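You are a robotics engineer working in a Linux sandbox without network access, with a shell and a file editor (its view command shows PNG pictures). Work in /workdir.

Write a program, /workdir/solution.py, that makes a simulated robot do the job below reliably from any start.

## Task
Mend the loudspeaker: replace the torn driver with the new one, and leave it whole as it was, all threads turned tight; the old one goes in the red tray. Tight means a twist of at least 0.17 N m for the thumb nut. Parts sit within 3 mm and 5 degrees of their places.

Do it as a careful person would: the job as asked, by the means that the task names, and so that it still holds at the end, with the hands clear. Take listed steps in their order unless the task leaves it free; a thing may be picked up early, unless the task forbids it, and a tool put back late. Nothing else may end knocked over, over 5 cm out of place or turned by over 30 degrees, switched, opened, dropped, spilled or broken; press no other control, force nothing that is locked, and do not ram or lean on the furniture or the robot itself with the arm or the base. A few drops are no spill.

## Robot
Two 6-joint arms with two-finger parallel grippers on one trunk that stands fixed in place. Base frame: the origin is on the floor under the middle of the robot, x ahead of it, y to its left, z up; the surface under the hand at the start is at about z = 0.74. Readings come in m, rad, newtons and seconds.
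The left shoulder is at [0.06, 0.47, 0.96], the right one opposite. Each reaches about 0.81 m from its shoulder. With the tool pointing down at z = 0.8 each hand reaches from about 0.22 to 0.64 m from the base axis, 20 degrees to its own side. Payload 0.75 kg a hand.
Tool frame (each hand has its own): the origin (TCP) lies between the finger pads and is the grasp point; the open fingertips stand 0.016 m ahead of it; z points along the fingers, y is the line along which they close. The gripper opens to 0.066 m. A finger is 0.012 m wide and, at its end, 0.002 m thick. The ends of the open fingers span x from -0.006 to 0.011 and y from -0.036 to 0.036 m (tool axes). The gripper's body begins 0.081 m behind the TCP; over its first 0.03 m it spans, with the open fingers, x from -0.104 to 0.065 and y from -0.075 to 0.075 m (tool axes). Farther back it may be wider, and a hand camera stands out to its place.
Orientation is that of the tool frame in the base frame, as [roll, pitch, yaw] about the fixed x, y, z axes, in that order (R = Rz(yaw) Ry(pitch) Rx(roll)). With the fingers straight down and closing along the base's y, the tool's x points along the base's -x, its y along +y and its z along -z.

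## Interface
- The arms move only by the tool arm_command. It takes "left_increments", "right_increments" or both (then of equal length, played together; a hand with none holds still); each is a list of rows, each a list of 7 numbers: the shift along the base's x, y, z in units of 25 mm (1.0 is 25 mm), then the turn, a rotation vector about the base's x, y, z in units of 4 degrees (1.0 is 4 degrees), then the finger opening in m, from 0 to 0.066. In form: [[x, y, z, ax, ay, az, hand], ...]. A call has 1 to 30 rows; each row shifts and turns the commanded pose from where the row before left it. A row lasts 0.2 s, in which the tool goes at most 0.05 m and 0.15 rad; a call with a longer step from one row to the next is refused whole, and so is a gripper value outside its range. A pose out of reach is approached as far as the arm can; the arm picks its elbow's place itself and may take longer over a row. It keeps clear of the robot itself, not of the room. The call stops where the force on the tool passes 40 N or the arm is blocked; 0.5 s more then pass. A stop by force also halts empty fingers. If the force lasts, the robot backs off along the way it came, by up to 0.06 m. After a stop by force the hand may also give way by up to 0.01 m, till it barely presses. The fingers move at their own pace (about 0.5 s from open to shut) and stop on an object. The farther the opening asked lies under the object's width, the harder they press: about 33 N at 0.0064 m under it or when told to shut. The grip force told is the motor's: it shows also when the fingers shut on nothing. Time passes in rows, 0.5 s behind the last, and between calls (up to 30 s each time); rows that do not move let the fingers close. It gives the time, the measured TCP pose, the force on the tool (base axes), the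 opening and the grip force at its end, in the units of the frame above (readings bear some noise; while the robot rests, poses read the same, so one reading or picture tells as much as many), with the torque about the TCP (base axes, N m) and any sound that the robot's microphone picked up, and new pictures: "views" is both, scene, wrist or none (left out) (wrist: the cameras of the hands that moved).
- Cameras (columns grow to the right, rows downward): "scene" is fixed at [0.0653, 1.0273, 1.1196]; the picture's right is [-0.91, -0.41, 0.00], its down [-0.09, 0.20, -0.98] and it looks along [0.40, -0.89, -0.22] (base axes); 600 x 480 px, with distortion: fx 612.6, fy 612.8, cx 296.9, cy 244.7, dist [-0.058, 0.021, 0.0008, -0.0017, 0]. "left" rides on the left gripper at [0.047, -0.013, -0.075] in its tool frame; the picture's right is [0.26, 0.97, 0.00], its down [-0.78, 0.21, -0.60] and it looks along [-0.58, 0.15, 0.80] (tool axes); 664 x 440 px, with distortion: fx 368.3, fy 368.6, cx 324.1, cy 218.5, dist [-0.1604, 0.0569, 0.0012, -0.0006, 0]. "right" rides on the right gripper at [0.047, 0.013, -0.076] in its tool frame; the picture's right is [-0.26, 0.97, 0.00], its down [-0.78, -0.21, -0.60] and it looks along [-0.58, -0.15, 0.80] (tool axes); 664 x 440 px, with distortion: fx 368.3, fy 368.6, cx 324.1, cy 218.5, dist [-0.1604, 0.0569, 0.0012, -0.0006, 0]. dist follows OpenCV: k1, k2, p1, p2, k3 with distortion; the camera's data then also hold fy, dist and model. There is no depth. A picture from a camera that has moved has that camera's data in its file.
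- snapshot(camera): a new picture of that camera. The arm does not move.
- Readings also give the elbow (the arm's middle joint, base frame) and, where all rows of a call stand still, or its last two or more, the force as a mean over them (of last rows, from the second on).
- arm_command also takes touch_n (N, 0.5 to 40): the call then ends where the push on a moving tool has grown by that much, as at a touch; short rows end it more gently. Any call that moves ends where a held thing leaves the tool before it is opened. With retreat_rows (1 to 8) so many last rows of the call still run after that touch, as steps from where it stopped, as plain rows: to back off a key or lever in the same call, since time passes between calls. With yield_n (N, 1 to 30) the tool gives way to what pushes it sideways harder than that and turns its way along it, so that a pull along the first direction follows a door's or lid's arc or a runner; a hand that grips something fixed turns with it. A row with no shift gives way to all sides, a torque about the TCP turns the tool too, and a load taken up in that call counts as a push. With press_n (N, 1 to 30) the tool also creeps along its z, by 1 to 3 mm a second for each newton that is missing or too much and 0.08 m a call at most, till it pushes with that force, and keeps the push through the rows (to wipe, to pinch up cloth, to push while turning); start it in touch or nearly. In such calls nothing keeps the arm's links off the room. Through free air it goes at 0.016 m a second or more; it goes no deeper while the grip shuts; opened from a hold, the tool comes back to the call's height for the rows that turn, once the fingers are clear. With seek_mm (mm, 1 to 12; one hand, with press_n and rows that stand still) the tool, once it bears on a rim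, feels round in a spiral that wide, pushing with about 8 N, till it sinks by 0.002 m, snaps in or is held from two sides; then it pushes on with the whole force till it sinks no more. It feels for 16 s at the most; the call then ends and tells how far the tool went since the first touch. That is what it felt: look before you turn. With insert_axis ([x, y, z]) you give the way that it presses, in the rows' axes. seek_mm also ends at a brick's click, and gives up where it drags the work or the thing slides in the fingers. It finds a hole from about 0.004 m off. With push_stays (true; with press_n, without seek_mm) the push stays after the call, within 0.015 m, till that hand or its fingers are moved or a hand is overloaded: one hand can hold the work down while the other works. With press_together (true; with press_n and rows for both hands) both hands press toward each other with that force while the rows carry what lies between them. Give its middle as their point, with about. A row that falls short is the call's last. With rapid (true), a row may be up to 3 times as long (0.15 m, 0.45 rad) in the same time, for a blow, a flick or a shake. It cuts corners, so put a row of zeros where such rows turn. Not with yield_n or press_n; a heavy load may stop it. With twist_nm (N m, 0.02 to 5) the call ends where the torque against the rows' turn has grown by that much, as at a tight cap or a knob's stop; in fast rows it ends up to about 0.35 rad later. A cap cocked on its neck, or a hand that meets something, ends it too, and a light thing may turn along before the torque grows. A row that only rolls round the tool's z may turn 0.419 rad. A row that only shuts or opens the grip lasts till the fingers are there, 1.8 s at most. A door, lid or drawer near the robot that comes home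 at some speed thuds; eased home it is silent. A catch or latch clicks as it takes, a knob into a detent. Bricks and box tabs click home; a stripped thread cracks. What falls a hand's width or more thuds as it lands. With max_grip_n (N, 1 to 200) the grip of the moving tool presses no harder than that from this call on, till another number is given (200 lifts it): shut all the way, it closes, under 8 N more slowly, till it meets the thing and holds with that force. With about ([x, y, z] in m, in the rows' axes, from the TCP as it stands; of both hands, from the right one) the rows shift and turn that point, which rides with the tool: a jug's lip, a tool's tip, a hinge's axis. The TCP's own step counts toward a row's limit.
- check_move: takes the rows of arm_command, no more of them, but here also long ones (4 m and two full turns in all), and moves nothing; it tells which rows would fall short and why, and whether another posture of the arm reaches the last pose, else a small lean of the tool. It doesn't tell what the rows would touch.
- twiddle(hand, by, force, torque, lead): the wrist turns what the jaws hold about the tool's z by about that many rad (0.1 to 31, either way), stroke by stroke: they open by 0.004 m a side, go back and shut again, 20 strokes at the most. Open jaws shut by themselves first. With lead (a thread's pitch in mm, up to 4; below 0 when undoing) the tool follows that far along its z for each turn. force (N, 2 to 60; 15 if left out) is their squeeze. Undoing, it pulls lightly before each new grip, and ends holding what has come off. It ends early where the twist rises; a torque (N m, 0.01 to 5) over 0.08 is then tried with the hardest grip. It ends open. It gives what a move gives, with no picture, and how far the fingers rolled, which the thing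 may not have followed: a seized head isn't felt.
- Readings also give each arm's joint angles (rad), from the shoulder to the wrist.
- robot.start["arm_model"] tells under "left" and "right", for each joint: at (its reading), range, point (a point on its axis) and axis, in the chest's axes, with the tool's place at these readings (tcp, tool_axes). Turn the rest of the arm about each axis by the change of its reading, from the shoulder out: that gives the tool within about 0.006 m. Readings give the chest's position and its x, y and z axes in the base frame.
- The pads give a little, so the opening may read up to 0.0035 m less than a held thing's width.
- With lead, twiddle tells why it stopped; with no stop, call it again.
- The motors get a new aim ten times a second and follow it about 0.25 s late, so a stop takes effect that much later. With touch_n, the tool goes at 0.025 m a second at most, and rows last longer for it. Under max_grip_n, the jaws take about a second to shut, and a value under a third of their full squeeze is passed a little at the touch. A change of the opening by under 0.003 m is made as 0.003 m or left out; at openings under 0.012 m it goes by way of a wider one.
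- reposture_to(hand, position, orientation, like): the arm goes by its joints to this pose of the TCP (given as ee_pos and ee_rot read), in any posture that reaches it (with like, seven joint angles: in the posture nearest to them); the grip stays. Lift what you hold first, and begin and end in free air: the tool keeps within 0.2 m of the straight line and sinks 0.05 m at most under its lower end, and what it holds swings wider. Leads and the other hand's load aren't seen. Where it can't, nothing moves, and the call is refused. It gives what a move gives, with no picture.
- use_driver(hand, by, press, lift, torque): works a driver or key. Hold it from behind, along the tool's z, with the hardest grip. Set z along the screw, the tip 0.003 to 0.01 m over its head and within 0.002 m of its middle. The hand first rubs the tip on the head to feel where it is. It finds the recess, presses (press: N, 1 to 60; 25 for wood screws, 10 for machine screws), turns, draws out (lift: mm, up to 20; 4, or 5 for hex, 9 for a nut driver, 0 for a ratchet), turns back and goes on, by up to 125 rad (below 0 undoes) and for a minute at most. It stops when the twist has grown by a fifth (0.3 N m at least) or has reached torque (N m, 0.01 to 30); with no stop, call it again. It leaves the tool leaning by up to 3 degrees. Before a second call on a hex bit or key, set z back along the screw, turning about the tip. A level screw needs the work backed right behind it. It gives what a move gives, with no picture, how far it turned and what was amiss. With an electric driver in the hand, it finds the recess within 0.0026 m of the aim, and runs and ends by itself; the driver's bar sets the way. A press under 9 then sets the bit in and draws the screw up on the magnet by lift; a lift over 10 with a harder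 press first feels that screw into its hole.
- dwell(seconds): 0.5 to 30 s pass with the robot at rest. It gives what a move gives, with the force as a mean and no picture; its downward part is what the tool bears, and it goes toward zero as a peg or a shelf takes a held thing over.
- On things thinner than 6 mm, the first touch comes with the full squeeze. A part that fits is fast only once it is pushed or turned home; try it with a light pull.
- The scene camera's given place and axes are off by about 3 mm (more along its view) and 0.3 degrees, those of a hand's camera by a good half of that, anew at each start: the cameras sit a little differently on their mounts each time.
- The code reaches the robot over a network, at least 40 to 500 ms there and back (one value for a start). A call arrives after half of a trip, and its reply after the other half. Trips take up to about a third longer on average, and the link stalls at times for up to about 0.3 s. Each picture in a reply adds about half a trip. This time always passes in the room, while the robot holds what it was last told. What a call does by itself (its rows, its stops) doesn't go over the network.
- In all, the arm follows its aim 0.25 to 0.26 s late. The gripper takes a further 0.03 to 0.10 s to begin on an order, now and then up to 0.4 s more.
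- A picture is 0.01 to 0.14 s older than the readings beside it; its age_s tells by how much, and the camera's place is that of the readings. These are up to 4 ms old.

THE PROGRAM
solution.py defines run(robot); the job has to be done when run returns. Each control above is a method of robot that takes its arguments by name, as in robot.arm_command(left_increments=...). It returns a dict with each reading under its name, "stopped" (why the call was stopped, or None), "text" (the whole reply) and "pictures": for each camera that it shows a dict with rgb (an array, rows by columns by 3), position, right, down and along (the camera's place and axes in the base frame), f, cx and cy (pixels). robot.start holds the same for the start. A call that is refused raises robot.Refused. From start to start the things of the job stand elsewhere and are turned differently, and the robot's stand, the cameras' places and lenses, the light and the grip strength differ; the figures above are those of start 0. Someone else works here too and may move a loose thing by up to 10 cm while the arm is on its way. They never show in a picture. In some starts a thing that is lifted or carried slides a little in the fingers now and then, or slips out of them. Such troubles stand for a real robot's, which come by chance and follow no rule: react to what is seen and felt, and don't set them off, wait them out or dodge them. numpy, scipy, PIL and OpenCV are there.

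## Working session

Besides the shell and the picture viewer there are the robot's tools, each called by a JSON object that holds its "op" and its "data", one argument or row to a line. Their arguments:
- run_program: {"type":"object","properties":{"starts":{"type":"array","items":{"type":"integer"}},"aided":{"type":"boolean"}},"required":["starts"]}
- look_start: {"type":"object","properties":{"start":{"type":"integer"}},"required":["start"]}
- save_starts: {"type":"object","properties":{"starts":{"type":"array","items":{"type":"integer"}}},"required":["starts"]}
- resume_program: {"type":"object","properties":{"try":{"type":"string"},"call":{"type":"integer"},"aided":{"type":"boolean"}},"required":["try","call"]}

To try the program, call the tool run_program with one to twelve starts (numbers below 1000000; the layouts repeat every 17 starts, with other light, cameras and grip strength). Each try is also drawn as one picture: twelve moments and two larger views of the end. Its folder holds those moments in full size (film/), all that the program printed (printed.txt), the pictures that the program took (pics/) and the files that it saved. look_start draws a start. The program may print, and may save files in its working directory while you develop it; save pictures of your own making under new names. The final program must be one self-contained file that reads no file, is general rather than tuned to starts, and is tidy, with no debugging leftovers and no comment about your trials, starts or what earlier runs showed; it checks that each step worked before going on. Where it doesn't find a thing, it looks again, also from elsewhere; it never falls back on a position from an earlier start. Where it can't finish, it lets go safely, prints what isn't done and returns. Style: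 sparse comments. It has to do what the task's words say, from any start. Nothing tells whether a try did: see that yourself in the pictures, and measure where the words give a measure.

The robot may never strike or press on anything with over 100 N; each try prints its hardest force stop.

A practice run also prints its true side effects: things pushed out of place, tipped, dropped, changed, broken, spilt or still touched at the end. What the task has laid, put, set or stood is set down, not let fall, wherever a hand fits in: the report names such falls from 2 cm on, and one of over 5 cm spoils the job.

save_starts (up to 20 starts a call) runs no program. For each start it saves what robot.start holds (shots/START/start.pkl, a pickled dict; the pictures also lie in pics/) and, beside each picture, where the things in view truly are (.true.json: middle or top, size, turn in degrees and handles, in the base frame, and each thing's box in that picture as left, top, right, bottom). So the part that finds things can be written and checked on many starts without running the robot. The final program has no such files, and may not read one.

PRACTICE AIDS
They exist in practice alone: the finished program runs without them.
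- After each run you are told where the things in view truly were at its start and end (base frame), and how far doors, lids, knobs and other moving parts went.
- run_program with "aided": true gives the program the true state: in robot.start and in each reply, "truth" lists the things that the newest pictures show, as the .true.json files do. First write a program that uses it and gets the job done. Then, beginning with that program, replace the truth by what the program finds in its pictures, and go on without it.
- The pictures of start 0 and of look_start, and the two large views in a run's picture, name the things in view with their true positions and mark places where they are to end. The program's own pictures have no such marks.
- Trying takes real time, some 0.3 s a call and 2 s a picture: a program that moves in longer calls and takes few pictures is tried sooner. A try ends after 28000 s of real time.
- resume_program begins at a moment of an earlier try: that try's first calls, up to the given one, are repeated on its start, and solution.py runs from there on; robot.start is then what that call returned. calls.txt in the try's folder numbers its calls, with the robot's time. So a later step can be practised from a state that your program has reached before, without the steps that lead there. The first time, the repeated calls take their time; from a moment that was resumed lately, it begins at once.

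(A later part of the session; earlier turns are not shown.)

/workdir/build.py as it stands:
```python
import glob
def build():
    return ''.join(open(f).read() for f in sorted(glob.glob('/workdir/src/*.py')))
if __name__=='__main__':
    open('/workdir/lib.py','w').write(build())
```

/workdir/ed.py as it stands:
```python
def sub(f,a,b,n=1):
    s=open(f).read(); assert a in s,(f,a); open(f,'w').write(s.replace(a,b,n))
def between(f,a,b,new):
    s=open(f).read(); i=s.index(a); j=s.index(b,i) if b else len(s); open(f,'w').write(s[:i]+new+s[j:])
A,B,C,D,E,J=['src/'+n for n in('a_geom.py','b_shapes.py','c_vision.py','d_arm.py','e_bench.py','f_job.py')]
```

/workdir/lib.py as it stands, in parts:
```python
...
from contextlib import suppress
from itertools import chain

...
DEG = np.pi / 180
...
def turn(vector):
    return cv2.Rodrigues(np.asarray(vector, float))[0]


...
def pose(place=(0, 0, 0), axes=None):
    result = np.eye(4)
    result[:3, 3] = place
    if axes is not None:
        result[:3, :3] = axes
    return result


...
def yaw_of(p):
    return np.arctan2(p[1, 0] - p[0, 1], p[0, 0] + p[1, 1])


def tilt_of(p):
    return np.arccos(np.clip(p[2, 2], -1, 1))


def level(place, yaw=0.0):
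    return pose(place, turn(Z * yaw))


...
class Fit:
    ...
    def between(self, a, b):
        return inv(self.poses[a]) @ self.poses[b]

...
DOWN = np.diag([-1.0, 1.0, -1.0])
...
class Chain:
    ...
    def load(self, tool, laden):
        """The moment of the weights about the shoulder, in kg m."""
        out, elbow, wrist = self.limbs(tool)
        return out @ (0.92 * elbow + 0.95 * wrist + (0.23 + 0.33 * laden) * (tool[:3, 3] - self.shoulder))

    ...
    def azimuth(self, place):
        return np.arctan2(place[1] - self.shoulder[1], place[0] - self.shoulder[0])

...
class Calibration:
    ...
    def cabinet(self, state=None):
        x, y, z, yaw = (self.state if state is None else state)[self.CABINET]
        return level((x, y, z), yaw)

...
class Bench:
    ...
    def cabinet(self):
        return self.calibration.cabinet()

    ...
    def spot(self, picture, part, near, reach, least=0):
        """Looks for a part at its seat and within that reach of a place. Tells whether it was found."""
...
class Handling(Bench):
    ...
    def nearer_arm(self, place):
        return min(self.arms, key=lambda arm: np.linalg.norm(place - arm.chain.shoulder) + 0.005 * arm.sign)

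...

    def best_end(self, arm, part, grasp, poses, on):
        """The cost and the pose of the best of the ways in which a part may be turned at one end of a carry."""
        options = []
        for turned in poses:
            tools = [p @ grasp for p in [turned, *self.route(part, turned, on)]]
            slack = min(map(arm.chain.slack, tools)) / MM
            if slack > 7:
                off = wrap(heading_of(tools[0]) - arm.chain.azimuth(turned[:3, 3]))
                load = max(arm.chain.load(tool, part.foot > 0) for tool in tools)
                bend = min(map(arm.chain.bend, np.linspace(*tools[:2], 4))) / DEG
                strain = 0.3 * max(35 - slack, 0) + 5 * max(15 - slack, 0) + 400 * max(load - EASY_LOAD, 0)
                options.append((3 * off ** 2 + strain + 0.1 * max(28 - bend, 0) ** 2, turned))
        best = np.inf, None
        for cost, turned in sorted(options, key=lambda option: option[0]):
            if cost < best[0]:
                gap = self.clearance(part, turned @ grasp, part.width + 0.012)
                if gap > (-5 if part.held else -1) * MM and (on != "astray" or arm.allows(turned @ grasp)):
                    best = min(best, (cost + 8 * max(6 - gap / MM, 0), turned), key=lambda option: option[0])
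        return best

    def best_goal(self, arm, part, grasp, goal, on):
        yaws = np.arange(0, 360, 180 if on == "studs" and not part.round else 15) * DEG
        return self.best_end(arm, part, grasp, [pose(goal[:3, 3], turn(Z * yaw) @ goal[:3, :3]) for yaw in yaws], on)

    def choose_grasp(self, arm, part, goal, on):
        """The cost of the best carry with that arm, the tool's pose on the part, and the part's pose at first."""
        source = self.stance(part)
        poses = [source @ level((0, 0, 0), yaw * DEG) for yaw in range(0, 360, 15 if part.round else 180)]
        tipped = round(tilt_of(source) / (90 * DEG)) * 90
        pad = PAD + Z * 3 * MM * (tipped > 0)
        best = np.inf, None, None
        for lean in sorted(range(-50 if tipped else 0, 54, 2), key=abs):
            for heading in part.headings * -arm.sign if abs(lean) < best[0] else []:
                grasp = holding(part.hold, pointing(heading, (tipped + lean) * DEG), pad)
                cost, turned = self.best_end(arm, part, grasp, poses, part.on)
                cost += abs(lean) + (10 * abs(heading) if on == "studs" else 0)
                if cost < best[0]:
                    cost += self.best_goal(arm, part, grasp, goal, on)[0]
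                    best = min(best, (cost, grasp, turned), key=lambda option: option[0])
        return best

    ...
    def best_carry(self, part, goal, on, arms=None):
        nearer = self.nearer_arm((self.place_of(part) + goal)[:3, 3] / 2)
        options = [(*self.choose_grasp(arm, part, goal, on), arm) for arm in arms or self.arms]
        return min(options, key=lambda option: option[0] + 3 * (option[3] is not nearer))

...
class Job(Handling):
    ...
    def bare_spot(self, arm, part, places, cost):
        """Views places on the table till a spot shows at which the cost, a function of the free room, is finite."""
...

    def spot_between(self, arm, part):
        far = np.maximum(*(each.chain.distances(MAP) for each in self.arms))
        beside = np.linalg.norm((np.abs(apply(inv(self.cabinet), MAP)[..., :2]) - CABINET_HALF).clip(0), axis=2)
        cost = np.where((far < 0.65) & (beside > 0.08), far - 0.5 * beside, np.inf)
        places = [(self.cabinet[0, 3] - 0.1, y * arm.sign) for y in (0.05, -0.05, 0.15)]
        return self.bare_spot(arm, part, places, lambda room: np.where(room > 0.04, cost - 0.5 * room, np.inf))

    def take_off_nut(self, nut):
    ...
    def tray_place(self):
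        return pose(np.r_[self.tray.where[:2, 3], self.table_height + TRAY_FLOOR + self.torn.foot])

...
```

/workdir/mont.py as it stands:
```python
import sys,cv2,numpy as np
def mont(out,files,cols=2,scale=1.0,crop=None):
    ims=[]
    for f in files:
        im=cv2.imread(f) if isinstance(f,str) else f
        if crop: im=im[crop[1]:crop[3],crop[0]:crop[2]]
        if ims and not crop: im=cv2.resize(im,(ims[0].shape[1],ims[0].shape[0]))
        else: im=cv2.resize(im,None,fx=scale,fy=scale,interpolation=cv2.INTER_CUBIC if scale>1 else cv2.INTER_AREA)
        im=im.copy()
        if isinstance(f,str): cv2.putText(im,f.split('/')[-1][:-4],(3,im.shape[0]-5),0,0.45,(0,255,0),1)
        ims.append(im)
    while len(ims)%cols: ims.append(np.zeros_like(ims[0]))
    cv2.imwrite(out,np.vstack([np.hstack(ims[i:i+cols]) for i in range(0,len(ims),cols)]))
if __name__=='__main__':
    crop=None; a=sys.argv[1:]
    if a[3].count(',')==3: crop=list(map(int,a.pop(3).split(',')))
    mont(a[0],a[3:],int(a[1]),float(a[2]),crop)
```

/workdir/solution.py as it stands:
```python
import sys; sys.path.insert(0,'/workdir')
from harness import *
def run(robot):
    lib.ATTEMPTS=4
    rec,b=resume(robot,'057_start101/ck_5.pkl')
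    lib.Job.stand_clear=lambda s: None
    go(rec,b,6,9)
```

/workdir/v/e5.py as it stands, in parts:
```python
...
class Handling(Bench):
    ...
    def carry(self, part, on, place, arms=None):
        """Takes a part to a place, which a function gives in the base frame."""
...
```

View /workdir/v/m.png

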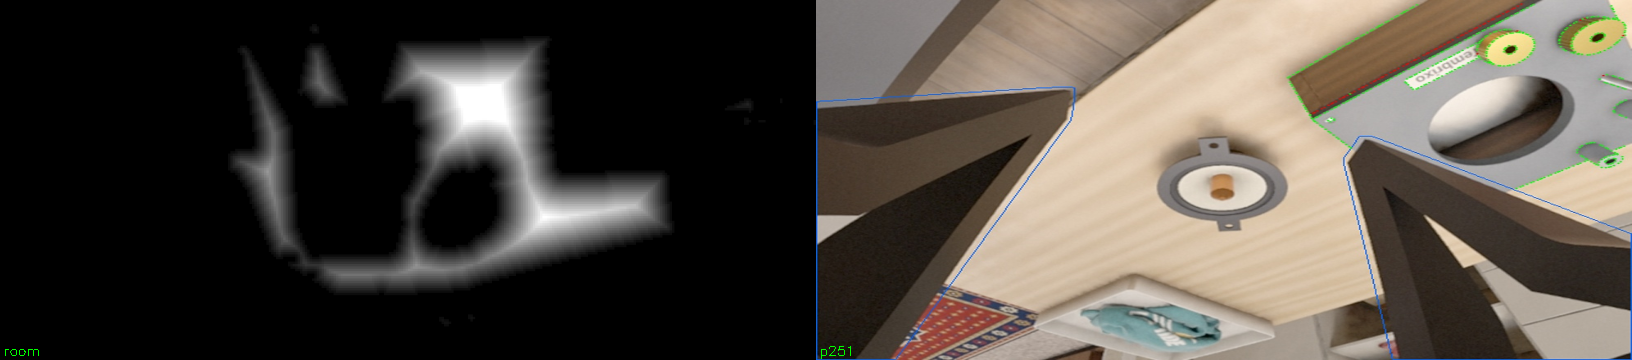

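```bash
cd /workdir && python3 - <<'EOF'
from ed import *
sub(J,'''    def best_end(self, arm, part, grasp, poses, on):
        """The cost and the pose of the best of the ways in which a part may be turned at one end of a carry."""
        options = []
        for turned in poses:
''','''    def best_end(self, arm, part, grasp, poses, on, extras=repeat(0)):
        """The cost and the pose of the best of the ways in which a part may be turned at one end of a carry."""
        options = []
        for turned, extra in zip(poses, extras):
''')
sub(J,"options.append((3 * off ** 2 + strain + 0.1 * max(28 - bend, 0) ** 2, turned))","options.append((extra + 3 * off ** 2 + strain + 0.1 * max(28 - bend, 0) ** 2, turned))")
between(J,"    def best_goal(","    def choose_grasp(",'''    def best_goal(self, arm, part, grasp, goal, on):
        """A driver had best be turned like its store, so that it is easy to take up again."""
        yaws = np.arange(0, 360, 180 if on == "studs" and not part.round else 15) * DEG
        poses = [pose(goal[:3, 3], turn(Z * yaw) @ goal[:3, :3]) for yaw in yaws]
        return self.best_end(arm, part, grasp, poses, on, 40 * np.sin(yaws) ** 2 * (part.foot and goal is part.store))

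''')
sub(J,'''        return self.bare_spot(arm, part, places, lambda room: np.where(room > 0.04, cost - 0.5 * room, np.inf))
''','''        spot = self.bare_spot(arm, part, places, lambda room: np.where(room > 0.04, cost - 0.5 * room, np.inf))
        return None if spot is None else level(spot[:3, 3], arm.chain.azimuth(spot[:3, 3]) + 30 * DEG * arm.sign)
''')
sub(J,"def spot_between(self, arm, part):\n",'def spot_between(self, arm, part):\n        """A pose on the table that both hands reach, turned to suit that one."""\n')
sub(A,"from itertools import chain","from itertools import chain, repeat")
EOF
python3 build.py; head -20 src/a_geom.py; cat > t71.py <<'EOF'
import sys,pickle,time,types; sys.path.insert(0,'/workdir')
from lib import *
def test(run,ck,which,spots):
    n,b=pickle.load(open(f'runs/{run}/ck_{ck}.pkl','rb'))
    for a in b.arms: a.cargo=None
    p=getattr(b,which); w,on0=p.where,p.on
    goal,on=(b.cabinet@p.seat,'studs') if which=='new' else (b.tray_place(),'table')
    arm=b.nearer_arm(goal[:3,3])
    print(run,'cab',b.cabinet[:2,3].round(3),'direct %.0f'%b.best_carry(p,goal,on)[0])
    for x,y in spots:
      for pref in 0,1:
        s=np.array([x,y,b.table_height+p.foot]); sp=level(s,arm.chain.azimuth(s)+30*DEG*arm.sign)
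        p.on,p.where=on0,w; p.store=sp if pref else None
        c,g,like,a=b.best_carry(p,sp,'table')
        if c==np.inf: print('  inf'); continue
        t=b.best_goal(a,p,g,sp,'table')[1]
        p.on,p.where='table',t; r=b.best_carry(p,goal,on)
        print('  ',x,y,'pref',pref,'leg1 %.0f'%c,a.side,'lean %.0f'%(tilt_of(g@pose(axes=DOWN))/DEG),'yaw %.0f want %.0f'%(yaw_of(t)/DEG,yaw_of(sp)/DEG),'leg2 %.0f'%r[0],r[3].side)
for r in '057_start101','057_start83','057_start95': test(r,8,'new',[(0.33,-0.05),(0.30,0.0),(0.31,-0.08)])
test('053_start59',6,'torn',[(0.37,0.08),(0.35,0.03)])
EOF
python3 t71.py
```

```text
"""Replaces a loudspeaker's torn driver.

The parts are found by fitting their shapes to the edges in the pictures. The same fits calibrate the arms.
"""
from contextlib import suppress
from itertools import chain, repeat

import cv2
import numpy as np
from scipy.spatial import ConvexHull
from scipy.spatial.transform import Rotation

MM = 0.001
DEG = np.pi / 180
X, Y, Z = np.eye(3)


# ---------------------------------------------------------------- rigid poses

def turn(vector):
057_start101 cab [0.465 0.068] direct 102
   0.33 -0.05 pref 0 leg1 6 right lean 6 yaw 42 want -33 leg2 83 left
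   0.33 -0.05 pref 1 leg1 11 right lean 6 yaw -33 want -33 leg2 38 left
   0.3 0.0 pref 0 leg1 8 right lean 6 yaw 57 want -33 leg2 42 left
   0.3 0.0 pref 1 leg1 16 right lean 8 yaw -18 want -33 leg2 26 left
   0.31 -0.08 pref 0 leg1 6 right lean 6 yaw 54 want -36 leg2 101 right
   0.31 -0.08 pref 1 leg1 11 right lean 6 yaw -36 want -36 leg2 51 left
057_start83 cab [0.47  0.054] direct 101
   0.33 -0.05 pref 0 leg1 2 right lean 0 yaw 42 want -33 leg2 94 left
   0.33 -0.05 pref 1 leg1 7 right lean 0 yaw -33 want -33 leg2 38 left
   0.3 0.0 pref 0 leg1 10 right lean 6 yaw 57 want -33 leg2 52 left
   0.3 0.0 pref 1 leg1 19 right lean 8 yaw -18 want -33 leg2 34 left
   0.31 -0.08 pref 0 leg1 2 right lean 0 yaw 54 want -36 leg2 99 right
   0.31 -0.08 pref 1 leg1 8 right lean 0 yaw -36 want -36 leg2 51 left
057_start95 cab [0.409 0.053] direct 77
   0.33 -0.05 pref 0 leg1 15 right lean 14 yaw 27 want -33 leg2 79 right
   0.33 -0.05 pref 1 leg1 45 right lean 14 yaw 27 want -33 leg2 79 right
   0.3 0.0 pref 0 leg1 15 right lean 12 yaw -33 want -33 leg2 28 left
   0.3 0.0 pref 1 leg1 15 right lean 12 yaw -33 want -33 leg2 28 left
   0.31 -0.08 pref 0 leg1 1 right lean 0 yaw 39 want -36 leg2 77 right
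   0.31 -0.08 pref 1 leg1 6 right lean 0 yaw -36 want -36 leg2 54 left
053_start59 cab [ 0.501 -0.081] direct 119
   0.37 0.08 pref 0 leg1 67 right lean 34 yaw 23 want -22 leg2 1 left
   0.37 0.08 pref 1 leg1 82 right lean 34 yaw 8 want -22 leg2 0 left
   0.35 0.03 pref 0 leg1 28 right lean 28 yaw 33 want -27 leg2 10 left
   0.35 0.03 pref 1 leg1 43 right lean 32 yaw 3 want -27 leg2 8 left
```

```bash
cd /workdir && python3 - <<'EOF'
from ed import *
sub(J,'''"""A driver had best be turned like its store, so that it is easy to take up again."""''','''"""The new driver had best be turned like its store, so that it is easy to take up again."""''')
sub(J,'''        return self.best_end(arm, part, grasp, poses, on, 40 * np.sin(yaws) ** 2 * (part.foot and goal is part.store))
''','''        extras = 40 * np.sin(yaws) ** 2 * (part is self.new and goal is part.store)
        return self.best_end(arm, part, grasp, poses, on, extras)
''')
EOF
python3 build.py && python3 t71.py | tail -12 && cp lib.py solution.py && cp lib.py v/final_060.py && rm -rf src_060 && cp -r src src_060 && awk 'length>120' solution.py | wc -l
```

```text
057_start95 cab [0.409 0.053] direct 77
   0.33 -0.05 pref 0 leg1 15 right lean 14 yaw 27 want -33 leg2 79 right
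   0.33 -0.05 pref 1 leg1 45 right lean 14 yaw 27 want -33 leg2 79 right
   0.3 0.0 pref 0 leg1 15 right lean 12 yaw -33 want -33 leg2 28 left
   0.3 0.0 pref 1 leg1 15 right lean 12 yaw -33 want -33 leg2 28 left
   0.31 -0.08 pref 0 leg1 1 right lean 0 yaw 39 want -36 leg2 77 right
   0.31 -0.08 pref 1 leg1 6 right lean 0 yaw -36 want -36 leg2 54 left
053_start59 cab [ 0.501 -0.081] direct 119
   0.37 0.08 pref 0 leg1 67 right lean 34 yaw 23 want -22 leg2 1 left
   0.37 0.08 pref 1 leg1 67 right lean 34 yaw 23 want -22 leg2 1 left
   0.35 0.03 pref 0 leg1 28 right lean 28 yaw 33 want -27 leg2 10 left
   0.35 0.03 pref 1 leg1 28 right lean 28 yaw 33 want -27 leg2 10 left
0
```

{"op": "run_program", "data": {
  "starts": [134,135,151,152,127,129,119,120,168,169,128,133],
  "aided": false
}}

```text
start 134: the program ran to its end; ended at 1228 s after 663 calls; force stops 0; side effects: none; picture: runs/060_start134/film.png
truly, at the start (base frame, m): new driver middle [0.425, -0.195, 0.774], turned -17.0 degrees; spacer sleeve middle [0.46, 0.117, 0.865], turned -90.0 degrees; spacer sleeve middle [0.46, -0.017, 0.865], turned -90.0 degrees; speaker guard middle [0.46, 0.05, 0.885], turned -90.0 degrees; thumb nut middle [0.46, 0.117, 0.888], turned -90.0 degrees; thumb nut middle [0.46, -0.017, 0.888], turned -90.0 degrees; torn driver middle [0.46, 0.05, 0.836], turned -90.0 degrees; red tray top [0.409, 0.359, 0.745], turned -76.0 degrees; loudspeaker cabinet middle [0.46, 0.05, 0.816], turned -90.0 degrees
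truly, at the end (base frame, m): new driver middle [0.472, 0.042, 0.836], turned -87.0 degrees; spacer sleeve middle [0.469, 0.109, 0.865], turned -89.0 degrees; speaker guard middle [0.472, 0.042, 0.885], turned -87.0 degrees; thumb nut middle [0.468, 0.109, 0.888], turned 144.0 degrees; thumb nut middle [0.474, -0.025, 0.888], turned -102.0 degrees; torn driver middle [0.411, 0.359, 0.779], turned -120.0 degrees; red tray top [0.412, 0.358, 0.745], turned -76.0 degrees; red tray middle [0.412, 0.358, 0.754], turned -76.0 degrees
Trying again, as the left nut is not where it should be
The loudspeaker is mended and the torn driver is in the red tray.

start 135: the program ran to its end; ended at 1069 s after 548 calls; force stops 0; side effects: none; picture: runs/060_start135/film.png
truly, at the start (base frame, m): new driver middle [0.436, -0.113, 0.774], turned -38.0 degrees; spacer sleeve middle [0.46, 0.167, 0.865], turned -90.0 degrees; spacer sleeve middle [0.46, 0.033, 0.865], turned -90.0 degrees; speaker guard middle [0.46, 0.1, 0.885], turned -90.0 degrees; thumb nut middle [0.46, 0.167, 0.888], turned -90.0 degrees; thumb nut middle [0.46, 0.033, 0.888], turned -90.0 degrees; torn driver middle [0.46, 0.1, 0.836], turned -90.0 degrees; red tray top [0.422, 0.39, 0.745], turned -72.0 degrees; loudspeaker cabinet middle [0.46, 0.1, 0.816], turned -90.0 degrees; red tray middle [0.422, 0.39, 0.754], turned -72.0 degrees
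truly, at the end (base frame, m): new driver middle [0.47, 0.09, 0.836], turned -88.0 degrees; spacer sleeve middle [0.468, 0.157, 0.865], turned -87.0 degrees; speaker guard middle [0.469, 0.09, 0.885], turned -89.0 degrees; thumb nut middle [0.468, 0.158, 0.888], turned 88.0 degrees; torn driver middle [0.422, 0.388, 0.779], turned -89.0 degrees; red tray middle [0.423, 0.39, 0.754], turned -72.0 degrees; loudspeaker cabinet middle [0.47, 0.091, 0.816], turned -89.0 degrees
The loudspeaker is mended and the torn driver is in the red tray.

start 151: the program ran to its end; ended at 1150 s after 604 calls; force stops 0; side effects: none; picture: runs/060_start151/film.png
truly, at the start (base frame, m): new driver middle [0.425, -0.195, 0.774], turned -17.0 degrees; spacer sleeve middle [0.46, 0.117, 0.865], turned -90.0 degrees; spacer sleeve middle [0.46, -0.017, 0.865], turned -90.0 degrees; speaker guard middle [0.46, 0.05, 0.885], turned -90.0 degrees; thumb nut middle [0.46, 0.117, 0.888], turned -90.0 degrees; thumb nut middle [0.46, -0.017, 0.888], turned -90.0 degrees; torn driver middle [0.46, 0.05, 0.836], turned -90.0 degrees; red tray top [0.409, 0.359, 0.745], turned -76.0 degrees; loudspeaker cabinet middle [0.46, 0.05, 0.816], turned -90.0 degrees; red tray middle [0.409, 0.359, 0.754], turned -76.0 degrees
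truly, at the end (base frame, m): new driver middle [0.468, 0.044, 0.836], turned -90.0 degrees; spacer sleeve middle [0.467, 0.112, 0.865], turned -89.0 degrees; spacer sleeve middle [0.467, -0.022, 0.865], turned -90.0 degrees; speaker guard middle [0.468, 0.046, 0.885], turned -90.0 degrees; thumb nut middle [0.466, 0.112, 0.888], turned 116.0 degrees; torn driver middle [0.414, 0.359, 0.779], turned -120.0 degrees; red tray middle [0.41, 0.359, 0.754], turned -76.0 degrees
Trying again, as the left nut is not where it should be
The loudspeaker is mended and the torn driver is in the red tray.

start 152: the program ran to its end; ended at 1039 s after 570 calls; force stops 0; side effects: none; picture: runs/060_start152/film.png
truly, at the start (base frame, m): new driver middle [0.436, -0.112, 0.774], turned -38.0 degrees; spacer sleeve middle [0.46, 0.167, 0.865], turned -90.0 degrees; spacer sleeve middle [0.46, 0.033, 0.865], turned -90.0 degrees; speaker guard middle [0.46, 0.1, 0.885], turned -90.0 degrees; thumb nut middle [0.46, 0.167, 0.888], turned -90.0 degrees; thumb nut middle [0.46, 0.033, 0.888], turned -90.0 degrees; torn driver middle [0.46, 0.1, 0.836], turned -90.0 degrees; red tray top [0.422, 0.39, 0.745], turned -72.0 degrees; loudspeaker cabinet middle [0.46, 0.1, 0.816], turned -90.0 degrees; red tray middle [0.422, 0.39, 0.754], turned -72.0 degrees
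truly, at the end (base frame, m): new driver middle [0.466, 0.096, 0.836], turned -92.0 degrees; spacer sleeve middle [0.468, 0.164, 0.865], turned -98.0 degrees; spacer sleeve middle [0.463, 0.03, 0.865], turned -107.0 degrees; speaker guard middle [0.465, 0.097, 0.885], turned -92.0 degrees; thumb nut middle [0.468, 0.164, 0.888], turned -50.0 degrees; thumb nut middle [0.463, 0.031, 0.888], turned -104.0 degrees; torn driver middle [0.424, 0.389, 0.779], turned -59.0 degrees; red tray middle [0.422, 0.39, 0.754], turned -72.0 degrees; loudspeaker cabinet middle [0.466, 0.097, 0.816], turned -92.0 degrees
truly, parts that move: beech bench leaf turns from 0 (shut) to 90 (open) degrees: -0 at the start, -0 to -0 on the way, -0 at the end
Trying again, as the left nut is not where it should be
The loudspeaker is mended and the torn driver is in the red tray.

start 127: the program ran to its end; ended at 1188 s after 623 calls; force stops 0; side effects: none; picture: runs/060_start127/film.png
truly, at the start (base frame, m): new driver middle [0.511, -0.33, 0.774], turned -94.0 degrees; spacer sleeve middle [0.51, -0.033, 0.865], turned -90.0 degrees; spacer sleeve middle [0.51, -0.167, 0.865], turned -90.0 degrees; speaker guard middle [0.51, -0.1, 0.885], turned -90.0 degrees; thumb nut middle [0.51, -0.033, 0.888], turned -90.0 degrees; thumb nut middle [0.51, -0.167, 0.888], turned -90.0 degrees; torn driver middle [0.51, -0.1, 0.836], turned -90.0 degrees; red tray top [0.471, 0.215, 0.745], turned -73.0 degrees; loudspeaker cabinet middle [0.51, -0.1, 0.816], turned -90.0 degrees; red tray middle [0.471, 0.215, 0.754], turned -73.0 degrees
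truly, at the end (base frame, m): new driver middle [0.519, -0.089, 0.836], turned -85.0 degrees; spacer sleeve middle [0.526, -0.156, 0.865], turned -75.0 degrees; speaker guard middle [0.52, -0.09, 0.885], turned -85.0 degrees; thumb nut middle [0.513, -0.022, 0.888], turned 35.0 degrees; thumb nut middle [0.525, -0.156, 0.888], turned -166.0 degrees; torn driver middle [0.472, 0.216, 0.779], turned -75.0 degrees; red tray top [0.471, 0.215, 0.745], turned -73.0 degrees; red tray middle [0.471, 0.215, 0.754], turned -73.0 degrees
truly, parts that move: beech bench leaf turns from 0 (shut) to 90 (open) degrees: -0 at the start, -0 to -0 on the way, -0 at the end
The loudspeaker is mended and the torn driver is in the red tray.

start 129: the program ran to its end; ended at 997 s after 507 calls; force stops 0; side effects: none; picture: runs/060_start129/film.png
truly, at the start (base frame, m): new driver middle [0.357, -0.221, 0.774], turned 81.0 degrees; spacer sleeve middle [0.41, 0.117, 0.865], turned -90.0 degrees; spacer sleeve middle [0.41, -0.017, 0.865], turned -90.0 degrees; speaker guard middle [0.41, 0.05, 0.885], turned -90.0 degrees; thumb nut middle [0.41, 0.117, 0.888], turned -90.0 degrees; thumb nut middle [0.41, -0.017, 0.888], turned -90.0 degrees; torn driver middle [0.41, 0.05, 0.836], turned -90.0 degrees; red tray top [0.389, 0.35, 0.745], turned -70.0 degrees; loudspeaker cabinet middle [0.41, 0.05, 0.816], turned -90.0 degrees; red tray middle [0.389, 0.35, 0.754], turned -70.0 degrees; loudspeaker leaflet middle [0.641, 0.491, 0.873], turned -88.0 degrees
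truly, at the end (base frame, m): new driver middle [0.418, 0.051, 0.836], turned 89.0 degrees; spacer sleeve middle [0.417, 0.117, 0.865], turned -91.0 degrees; spacer sleeve middle [0.416, -0.017, 0.865], turned -96.0 degrees; speaker guard middle [0.417, 0.051, 0.885], turned -91.0 degrees; thumb nut middle [0.418, 0.118, 0.888], turned 112.0 degrees; torn driver middle [0.39, 0.349, 0.779], turned -61.0 degrees; red tray middle [0.39, 0.35, 0.754], turned -70.0 degrees; loudspeaker leaflet middle [0.641, 0.491, 0.873], turned -88.0 degrees; loudspeaker cabinet middle [0.417, 0.051, 0.816], turned -91.0 degrees
The loudspeaker is mended and the torn driver is in the red tray.

start 119: the program ran to its end; ended at 900 s after 541 calls; force stops 0; side effects: none; picture: runs/060_start119/film.png
truly, at the start (base frame, m): new driver middle [0.364, -0.266, 0.774], turned -99.0 degrees; spacer sleeve middle [0.41, 0.067, 0.865], turned -90.0 degrees; spacer sleeve middle [0.41, -0.067, 0.865], turned -90.0 degrees; speaker guard middle [0.41, 0.0, 0.885], turned -90.0 degrees; thumb nut middle [0.41, 0.067, 0.888], turned -90.0 degrees; thumb nut middle [0.41, -0.067, 0.888], turned -90.0 degrees; torn driver middle [0.41, 0.0, 0.836], turned -90.0 degrees; red tray top [0.393, 0.32, 0.745], turned -109.0 degrees; loudspeaker cabinet middle [0.41, 0.0, 0.816], turned -90.0 degrees; red tray middle [0.393, 0.32, 0.754], turned -109.0 degrees
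truly, at the end (base frame, m): new driver middle [0.414, 0.0, 0.836], turned -90.0 degrees; spacer sleeve middle [0.414, 0.069, 0.865], turned -90.0 degrees; spacer sleeve middle [0.414, -0.066, 0.865], turned -91.0 degrees; speaker guard middle [0.414, 0.001, 0.885], turned -90.0 degrees; thumb nut middle [0.414, 0.068, 0.888], turned 58.0 degrees; thumb nut middle [0.414, -0.066, 0.888], turned 67.0 degrees; torn driver middle [0.395, 0.321, 0.779], turned -45.0 degrees; red tray top [0.395, 0.319, 0.745], turned -109.0 degrees; red tray middle [0.395, 0.319, 0.754], turned -109.0 degrees; loudspeaker leaflet middle [0.637, 0.403, 0.873], turned -90.0 degrees
Trying again, as the right arm refused a move: row 1 steps farther than a row can; nothing moved
The loudspeaker is mended and the torn driver is in the red tray.

start 120: the program ran to its end; ended at 1224 s after 582 calls; force stops 0; side effects: none; picture: runs/060_start120/film.png
truly, at the start (base frame, m): new driver middle [0.432, -0.281, 0.774], turned -102.0 degrees; spacer sleeve middle [0.46, -0.117, 0.865], turned -90.0 degrees; speaker guard middle [0.46, -0.05, 0.885], turned -90.0 degrees; thumb nut middle [0.46, 0.017, 0.888], turned -90.0 degrees; thumb nut middle [0.46, -0.117, 0.888], turned -90.0 degrees; torn driver middle [0.46, -0.05, 0.836], turned -90.0 degrees; red tray top [0.409, 0.248, 0.745], turned -99.0 degrees; red tray middle [0.409, 0.248, 0.754], turned -99.0 degrees; loudspeaker cabinet middle [0.46, -0.05, 0.816], turned -90.0 degrees
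truly, at the end (base frame, m): new driver middle [0.464, -0.046, 0.836], turned -91.0 degrees; spacer sleeve middle [0.466, 0.022, 0.865], turned -91.0 degrees; spacer sleeve middle [0.464, -0.113, 0.865], turned -91.0 degrees; speaker guard middle [0.465, -0.046, 0.885], turned -91.0 degrees; thumb nut middle [0.466, 0.021, 0.888], turned -104.0 degrees; thumb nut middle [0.463, -0.113, 0.888], turned 42.0 degrees; torn driver middle [0.412, 0.246, 0.779], turned -120.0 degrees; red tray top [0.409, 0.248, 0.745], turned -99.0 degrees; red tray middle [0.409, 0.248, 0.754], turned -99.0 degrees
The loudspeaker is mended and the torn driver is in the red tray.

start 168: the program ran to its end; ended at 1162 s after 607 calls; force stops 0; side effects: none; picture: runs/060_start168/film.png
truly, at the start (base frame, m): new driver middle [0.425, -0.195, 0.774], turned -17.0 degrees; spacer sleeve middle [0.46, 0.117, 0.865], turned -90.0 degrees; spacer sleeve middle [0.46, -0.017, 0.865], turned -90.0 degrees; speaker guard middle [0.46, 0.05, 0.885], turned -90.0 degrees; thumb nut middle [0.46, 0.117, 0.888], turned -90.0 degrees; thumb nut middle [0.46, -0.017, 0.888], turned -90.0 degrees; torn driver middle [0.46, 0.05, 0.836], turned -90.0 degrees; red tray top [0.409, 0.359, 0.745], turned -76.0 degrees; loudspeaker cabinet middle [0.46, 0.05, 0.816], turned -90.0 degrees; fuse cap middle [0.348, -0.05, 0.587], turned -90.0 degrees; lamp jewel middle [0.348, -0.13, 0.585], turned -90.0 degrees
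truly, at the end (base frame, m): new driver middle [0.472, 0.049, 0.836], turned -94.0 degrees; spacer sleeve middle [0.476, 0.115, 0.865], turned -113.0 degrees; spacer sleeve middle [0.465, -0.019, 0.865], turned -98.0 degrees; speaker guard middle [0.471, 0.049, 0.885], turned -94.0 degrees; thumb nut middle [0.476, 0.115, 0.888], turned 87.0 degrees; thumb nut middle [0.466, -0.018, 0.888], turned 117.0 degrees; torn driver middle [0.411, 0.358, 0.779], turned -120.0 degrees; red tray top [0.409, 0.359, 0.745], turned -76.0 degrees; red tray middle [0.409, 0.359, 0.754], turned -76.0 degrees; preamp valve middle [0.348, 0.325, 0.608], turned -81.0 degrees; preamp valve middle [0.348, 0.245, 0.608], turned -102.0 degrees
The loudspeaker is mended and the torn driver is in the red tray.

start 169: the program ran to its end; ended at 1055 s after 616 calls; force stops 0; side effects: none; picture: runs/060_start169/film.png
truly, at the start (base frame, m): new driver middle [0.436, -0.113, 0.774], turned -38.0 degrees; spacer sleeve middle [0.46, 0.167, 0.865], turned -90.0 degrees; spacer sleeve middle [0.46, 0.033, 0.865], turned -90.0 degrees; speaker guard middle [0.46, 0.1, 0.885], turned -90.0 degrees; thumb nut middle [0.46, 0.167, 0.888], turned -90.0 degrees; thumb nut middle [0.46, 0.033, 0.888], turned -90.0 degrees; torn driver middle [0.46, 0.1, 0.836], turned -90.0 degrees; red tray top [0.422, 0.39, 0.745], turned -72.0 degrees; loudspeaker cabinet middle [0.46, 0.1, 0.816], turned -90.0 degrees; red tray middle [0.422, 0.39, 0.754], turned -72.0 degrees
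truly, at the end (base frame, m): new driver middle [0.467, 0.093, 0.836], turned -92.0 degrees; spacer sleeve middle [0.469, 0.16, 0.865], turned -100.0 degrees; spacer sleeve middle [0.464, 0.026, 0.865], turned -94.0 degrees; speaker guard middle [0.466, 0.093, 0.885], turned -93.0 degrees; thumb nut middle [0.469, 0.161, 0.888], turned 104.0 degrees; thumb nut middle [0.464, 0.027, 0.888], turned -45.0 degrees; torn driver middle [0.424, 0.39, 0.779], turned -59.0 degrees; red tray middle [0.422, 0.39, 0.754], turned -72.0 degrees; loudspeaker cabinet middle [0.467, 0.094, 0.816], turned -92.0 degrees
Trying again, as the left arm fell short: stopped in row 6 (left hand): the held thing left the tool; the commanded pose is now the measured one
Trying again, as the left arm fell short: stopped in row 5 (left hand): the held thing left the tool; the commanded pose is now the measured one
Trying again, as the left nut is not where it should be
The loudspeaker is mended and the torn driver is in the red tray.

start 128: the program ran to its end; ended at 1374 s after 819 calls; force stops 0; side effects: none; picture: runs/060_start128/film.png
truly, at the start (base frame, m): new driver middle [0.421, -0.3, 0.774], turned -26.0 degrees; spacer sleeve middle [0.46, 0.067, 0.865], turned -90.0 degrees; spacer sleeve middle [0.46, -0.067, 0.865], turned -90.0 degrees; speaker guard middle [0.46, 0.0, 0.885], turned -90.0 degrees; thumb nut middle [0.46, 0.067, 0.888], turned -90.0 degrees; thumb nut middle [0.46, -0.067, 0.888], turned -90.0 degrees; torn driver middle [0.46, 0.0, 0.836], turned -90.0 degrees; red tray top [0.448, 0.309, 0.745], turned -100.0 degrees; loudspeaker cabinet middle [0.46, 0.0, 0.816], turned -90.0 degrees; lamp jewel middle [0.348,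 -0.18, 0.585], turned -90.0 degrees; fuse cap middle [0.348, -0.1, 0.587], turned -90.0 degrees
truly, at the end (base frame, m): new driver middle [0.466, 0.001, 0.836], turned -89.0 degrees; spacer sleeve middle [0.464, 0.067, 0.865], turned -89.0 degrees; spacer sleeve middle [0.467, -0.066, 0.865], turned -89.0 degrees; speaker guard middle [0.466, 0.001, 0.885], turned -89.0 degrees; thumb nut middle [0.464, 0.067, 0.888], turned -139.0 degrees; thumb nut middle [0.466, -0.067, 0.888], turned 56.0 degrees; torn driver middle [0.454, 0.308, 0.779], turned -44.0 degrees; red tray top [0.449, 0.308, 0.745], turned -100.0 degrees; red tray middle [0.449, 0.308, 0.754], turned -100.0 degrees
Trying again, as the new driver would not go over the studs
Trying again, as the new driver would not go over the studs
Trying again, as the new driver cannot be brought to its place
Trying again, as the right arm fell short: out of reach
The loudspeaker is mended and the torn driver is in the red tray.

start 133: the program ran to its end; ended at 1250 s after 605 calls; force stops 0; side effects: none; picture: runs/060_start133/film.png
truly, at the start (base frame, m): new driver middle [0.414, -0.267, 0.774], turned -119.0 degrees; spacer sleeve middle [0.46, 0.017, 0.865], turned -90.0 degrees; spacer sleeve middle [0.46, -0.117, 0.865], turned -90.0 degrees; speaker guard middle [0.46, -0.05, 0.885], turned -90.0 degrees; thumb nut middle [0.46, 0.017, 0.888], turned -90.0 degrees; thumb nut middle [0.46, -0.117, 0.888], turned -90.0 degrees; torn driver middle [0.46, -0.05, 0.836], turned -90.0 degrees; red tray top [0.415, 0.228, 0.745], turned -99.0 degrees; loudspeaker cabinet middle [0.46, -0.05, 0.816], turned -90.0 degrees; red tray middle [0.415, 0.228, 0.754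], turned -99.0 degrees
truly, at the end (base frame, m): new driver middle [0.474, -0.046, 0.836], turned -95.0 degrees; spacer sleeve middle [0.48, 0.021, 0.865], turned -92.0 degrees; speaker guard middle [0.475, -0.046, 0.885], turned -95.0 degrees; thumb nut middle [0.479, 0.021, 0.888], turned 128.0 degrees; thumb nut middle [0.468, -0.112, 0.888], turned 54.0 degrees; torn driver middle [0.419, 0.23, 0.779], turned -60.0 degrees; red tray middle [0.416, 0.228, 0.754], turned -99.0 degrees; loudspeaker leaflet middle [0.676, 0.368, 0.873], turned -90.0 degrees
Trying again, as the fingers are off the left nut
The loudspeaker is mended and the torn driver is in the red tray.
```

```bash
cd /workdir && cmp solution.py v/final_060.py && echo same; for s in 135 151 129 134 127 133; do echo $s $(ls runs/060_start$s/pics/*.png | tail -3 | xargs -n1 basename); done; cat t63.py; tail -12 runs/060_start135/calls.txt | cut -c1-220
```

```text
same
135 573_left.png 589_left.png 595_left.png
151 627_left.png 642_left.png 653_left.png
129 529_left.png 543_left.png 554_left.png
134 686_left.png 699_left.png 714_left.png
127 652_right.png 660_right.png 669_right.png
133 630_left.png 643_left.png 654_left.png
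import sys,glob,json
d=sys.argv[1]
for f in sorted(glob.glob(d+'/pics/*.json')):
    j=json.load(open(f)); print(f.split('/')[-1][:-5].replace('_right','r').replace('_left','l'),'%.0f,%.0f,%.0f'%tuple(100*v for v in j['position']),end=' | ')
537 1053.2 s arm_command
538 1054.8 s arm_command
539 1055.0 s snapshot
540 1058.0 s arm_command
541 1059.5 s arm_command
542 1060.4 s arm_command
543 1061.3 s arm_command
544 1062.9 s arm_command
545 1063.1 s snapshot
546 1065.2 s arm_command
547 1067.5 s reposture_to
548 1068.4 s reposture_to
```

```bash
cd /workdir && F=""; for s in 135 151 129; do echo "== $s"; python3 t63.py runs/060_start$s | tr '|' '\n' | tail -42 | tr '\n' '|'; echo; done
```

```text
== 135
 428l 42,6,99 | 432l 42,6,98 | 436l 42,6,97 | 441l 41,4,97 | 443l 41,4,97 | 445l 41,4,97 | 447l 41,4,97 | 449l 42,4,97 | 452l 41,4,97 | 454l 41,5,97 | 456l 41,4,97 | 458l 41,5,97 | 460l 41,5,97 | 464l 42,4,97 | 467l 42,4,97 | 469l 42,4,97 | 473l 42,4,97 | 476l 42,4,97 | 479l 42,4,97 | 481l 41,4,97 | 488l 44,8,97 | 497l 44,8,97 | 506l 44,8,97 | 518l 43,7,96 | 521l 38,18,100 | 531l 38,17,100 | 533l 43,18,100 | 538l 43,18,99 | 543l 43,18,98 | 548l 43,13,98 | 552l 43,13,98 | 554l 43,13,98 | 556l 43,13,98 | 558l 43,13,98 | 561l 43,13,98 | 564l 43,13,98 | 568l 43,13,98 | 571l 43,13,98 | 573l 43,13,98 | 589l 48,21,98 | 595l 43,14,98 | 
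== 151
 470r 43,-7,97 | 473r 43,-7,97 | 475r 43,-7,97 | 480r 43,-7,97 | 482r 43,-7,97 | 484r 43,-7,97 | 487r 43,-7,97 | 489r 43,-7,97 | 491r 43,-7,97 | 494r 43,-7,97 | 496r 43,-7,97 | 499r 43,-7,96 | 507r 41,-3,97 | 517r 41,-3,97 | 527r 41,-3,97 | 538r 41,-3,97 | 548r 41,-6,97 | 553l 37,13,100 | 555l 37,13,100 | 557l 36,14,101 | 559l 37,14,100 | 561l 38,13,100 | 567l 38,13,100 | 569l 42,13,100 | 572l 42,13,99 | 580l 42,13,98 | 587l 43,8,98 | 593l 42,8,98 | 595l 42,8,98 | 598l 42,8,98 | 600l 42,8,98 | 604l 42,9,98 | 607l 42,9,98 | 609l 42,9,98 | 611l 42,9,98 | 617l 42,9,98 | 620l 42,11,98 | 624l 42,11,97 | 627l 42,10,97 | 642l 47,16,98 | 653l 42,12,98 | 
== 129
 353l 37,55,101 | 355l 37,55,87 | 361l 38,56,101 | 364l 36,4,100 | 369l 37,4,99 | 378l 37,4,98 | 386l 37,4,101 | 390r 32,-5,100 | 396r 32,-5,100 | 398r 37,-5,100 | 404r 37,-5,98 | 410r 38,-5,98 | 415r 42,-7,98 | 418r 42,-7,98 | 420r 42,-7,98 | 422r 42,-7,98 | 424r 41,-7,98 | 426r 41,-7,98 | 431r 42,-7,98 | 435r 42,-7,97 | 437r 42,-7,97 | 439r 42,-7,98 | 451r 37,0,98 | 468r 36,-3,97 | 473l 32,14,100 | 481l 32,14,100 | 483l 37,14,100 | 491l 37,14,99 | 495l 38,14,98 | 500l 37,9,98 | 502l 37,9,98 | 504l 37,9,97 | 506l 37,9,97 | 509l 37,9,97 | 511l 37,9,97 | 513l 37,9,97 | 515l 37,9,97 | 517l 37,9,97 | 529l 42,16,98 | 543l 42,16,98 | 554l 38,15,97 | 
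```

```bash
cd /workdir && python3 mont.py v/m.png 2 1.0 runs/060_start135/pics/518_left.png runs/060_start135/pics/531_left.png runs/060_start151/pics/548_right.png runs/060_start151/pics/553_left.png runs/060_start129/pics/468_right.png runs/060_start129/pics/473_left.png
```

```text
(no output)
```

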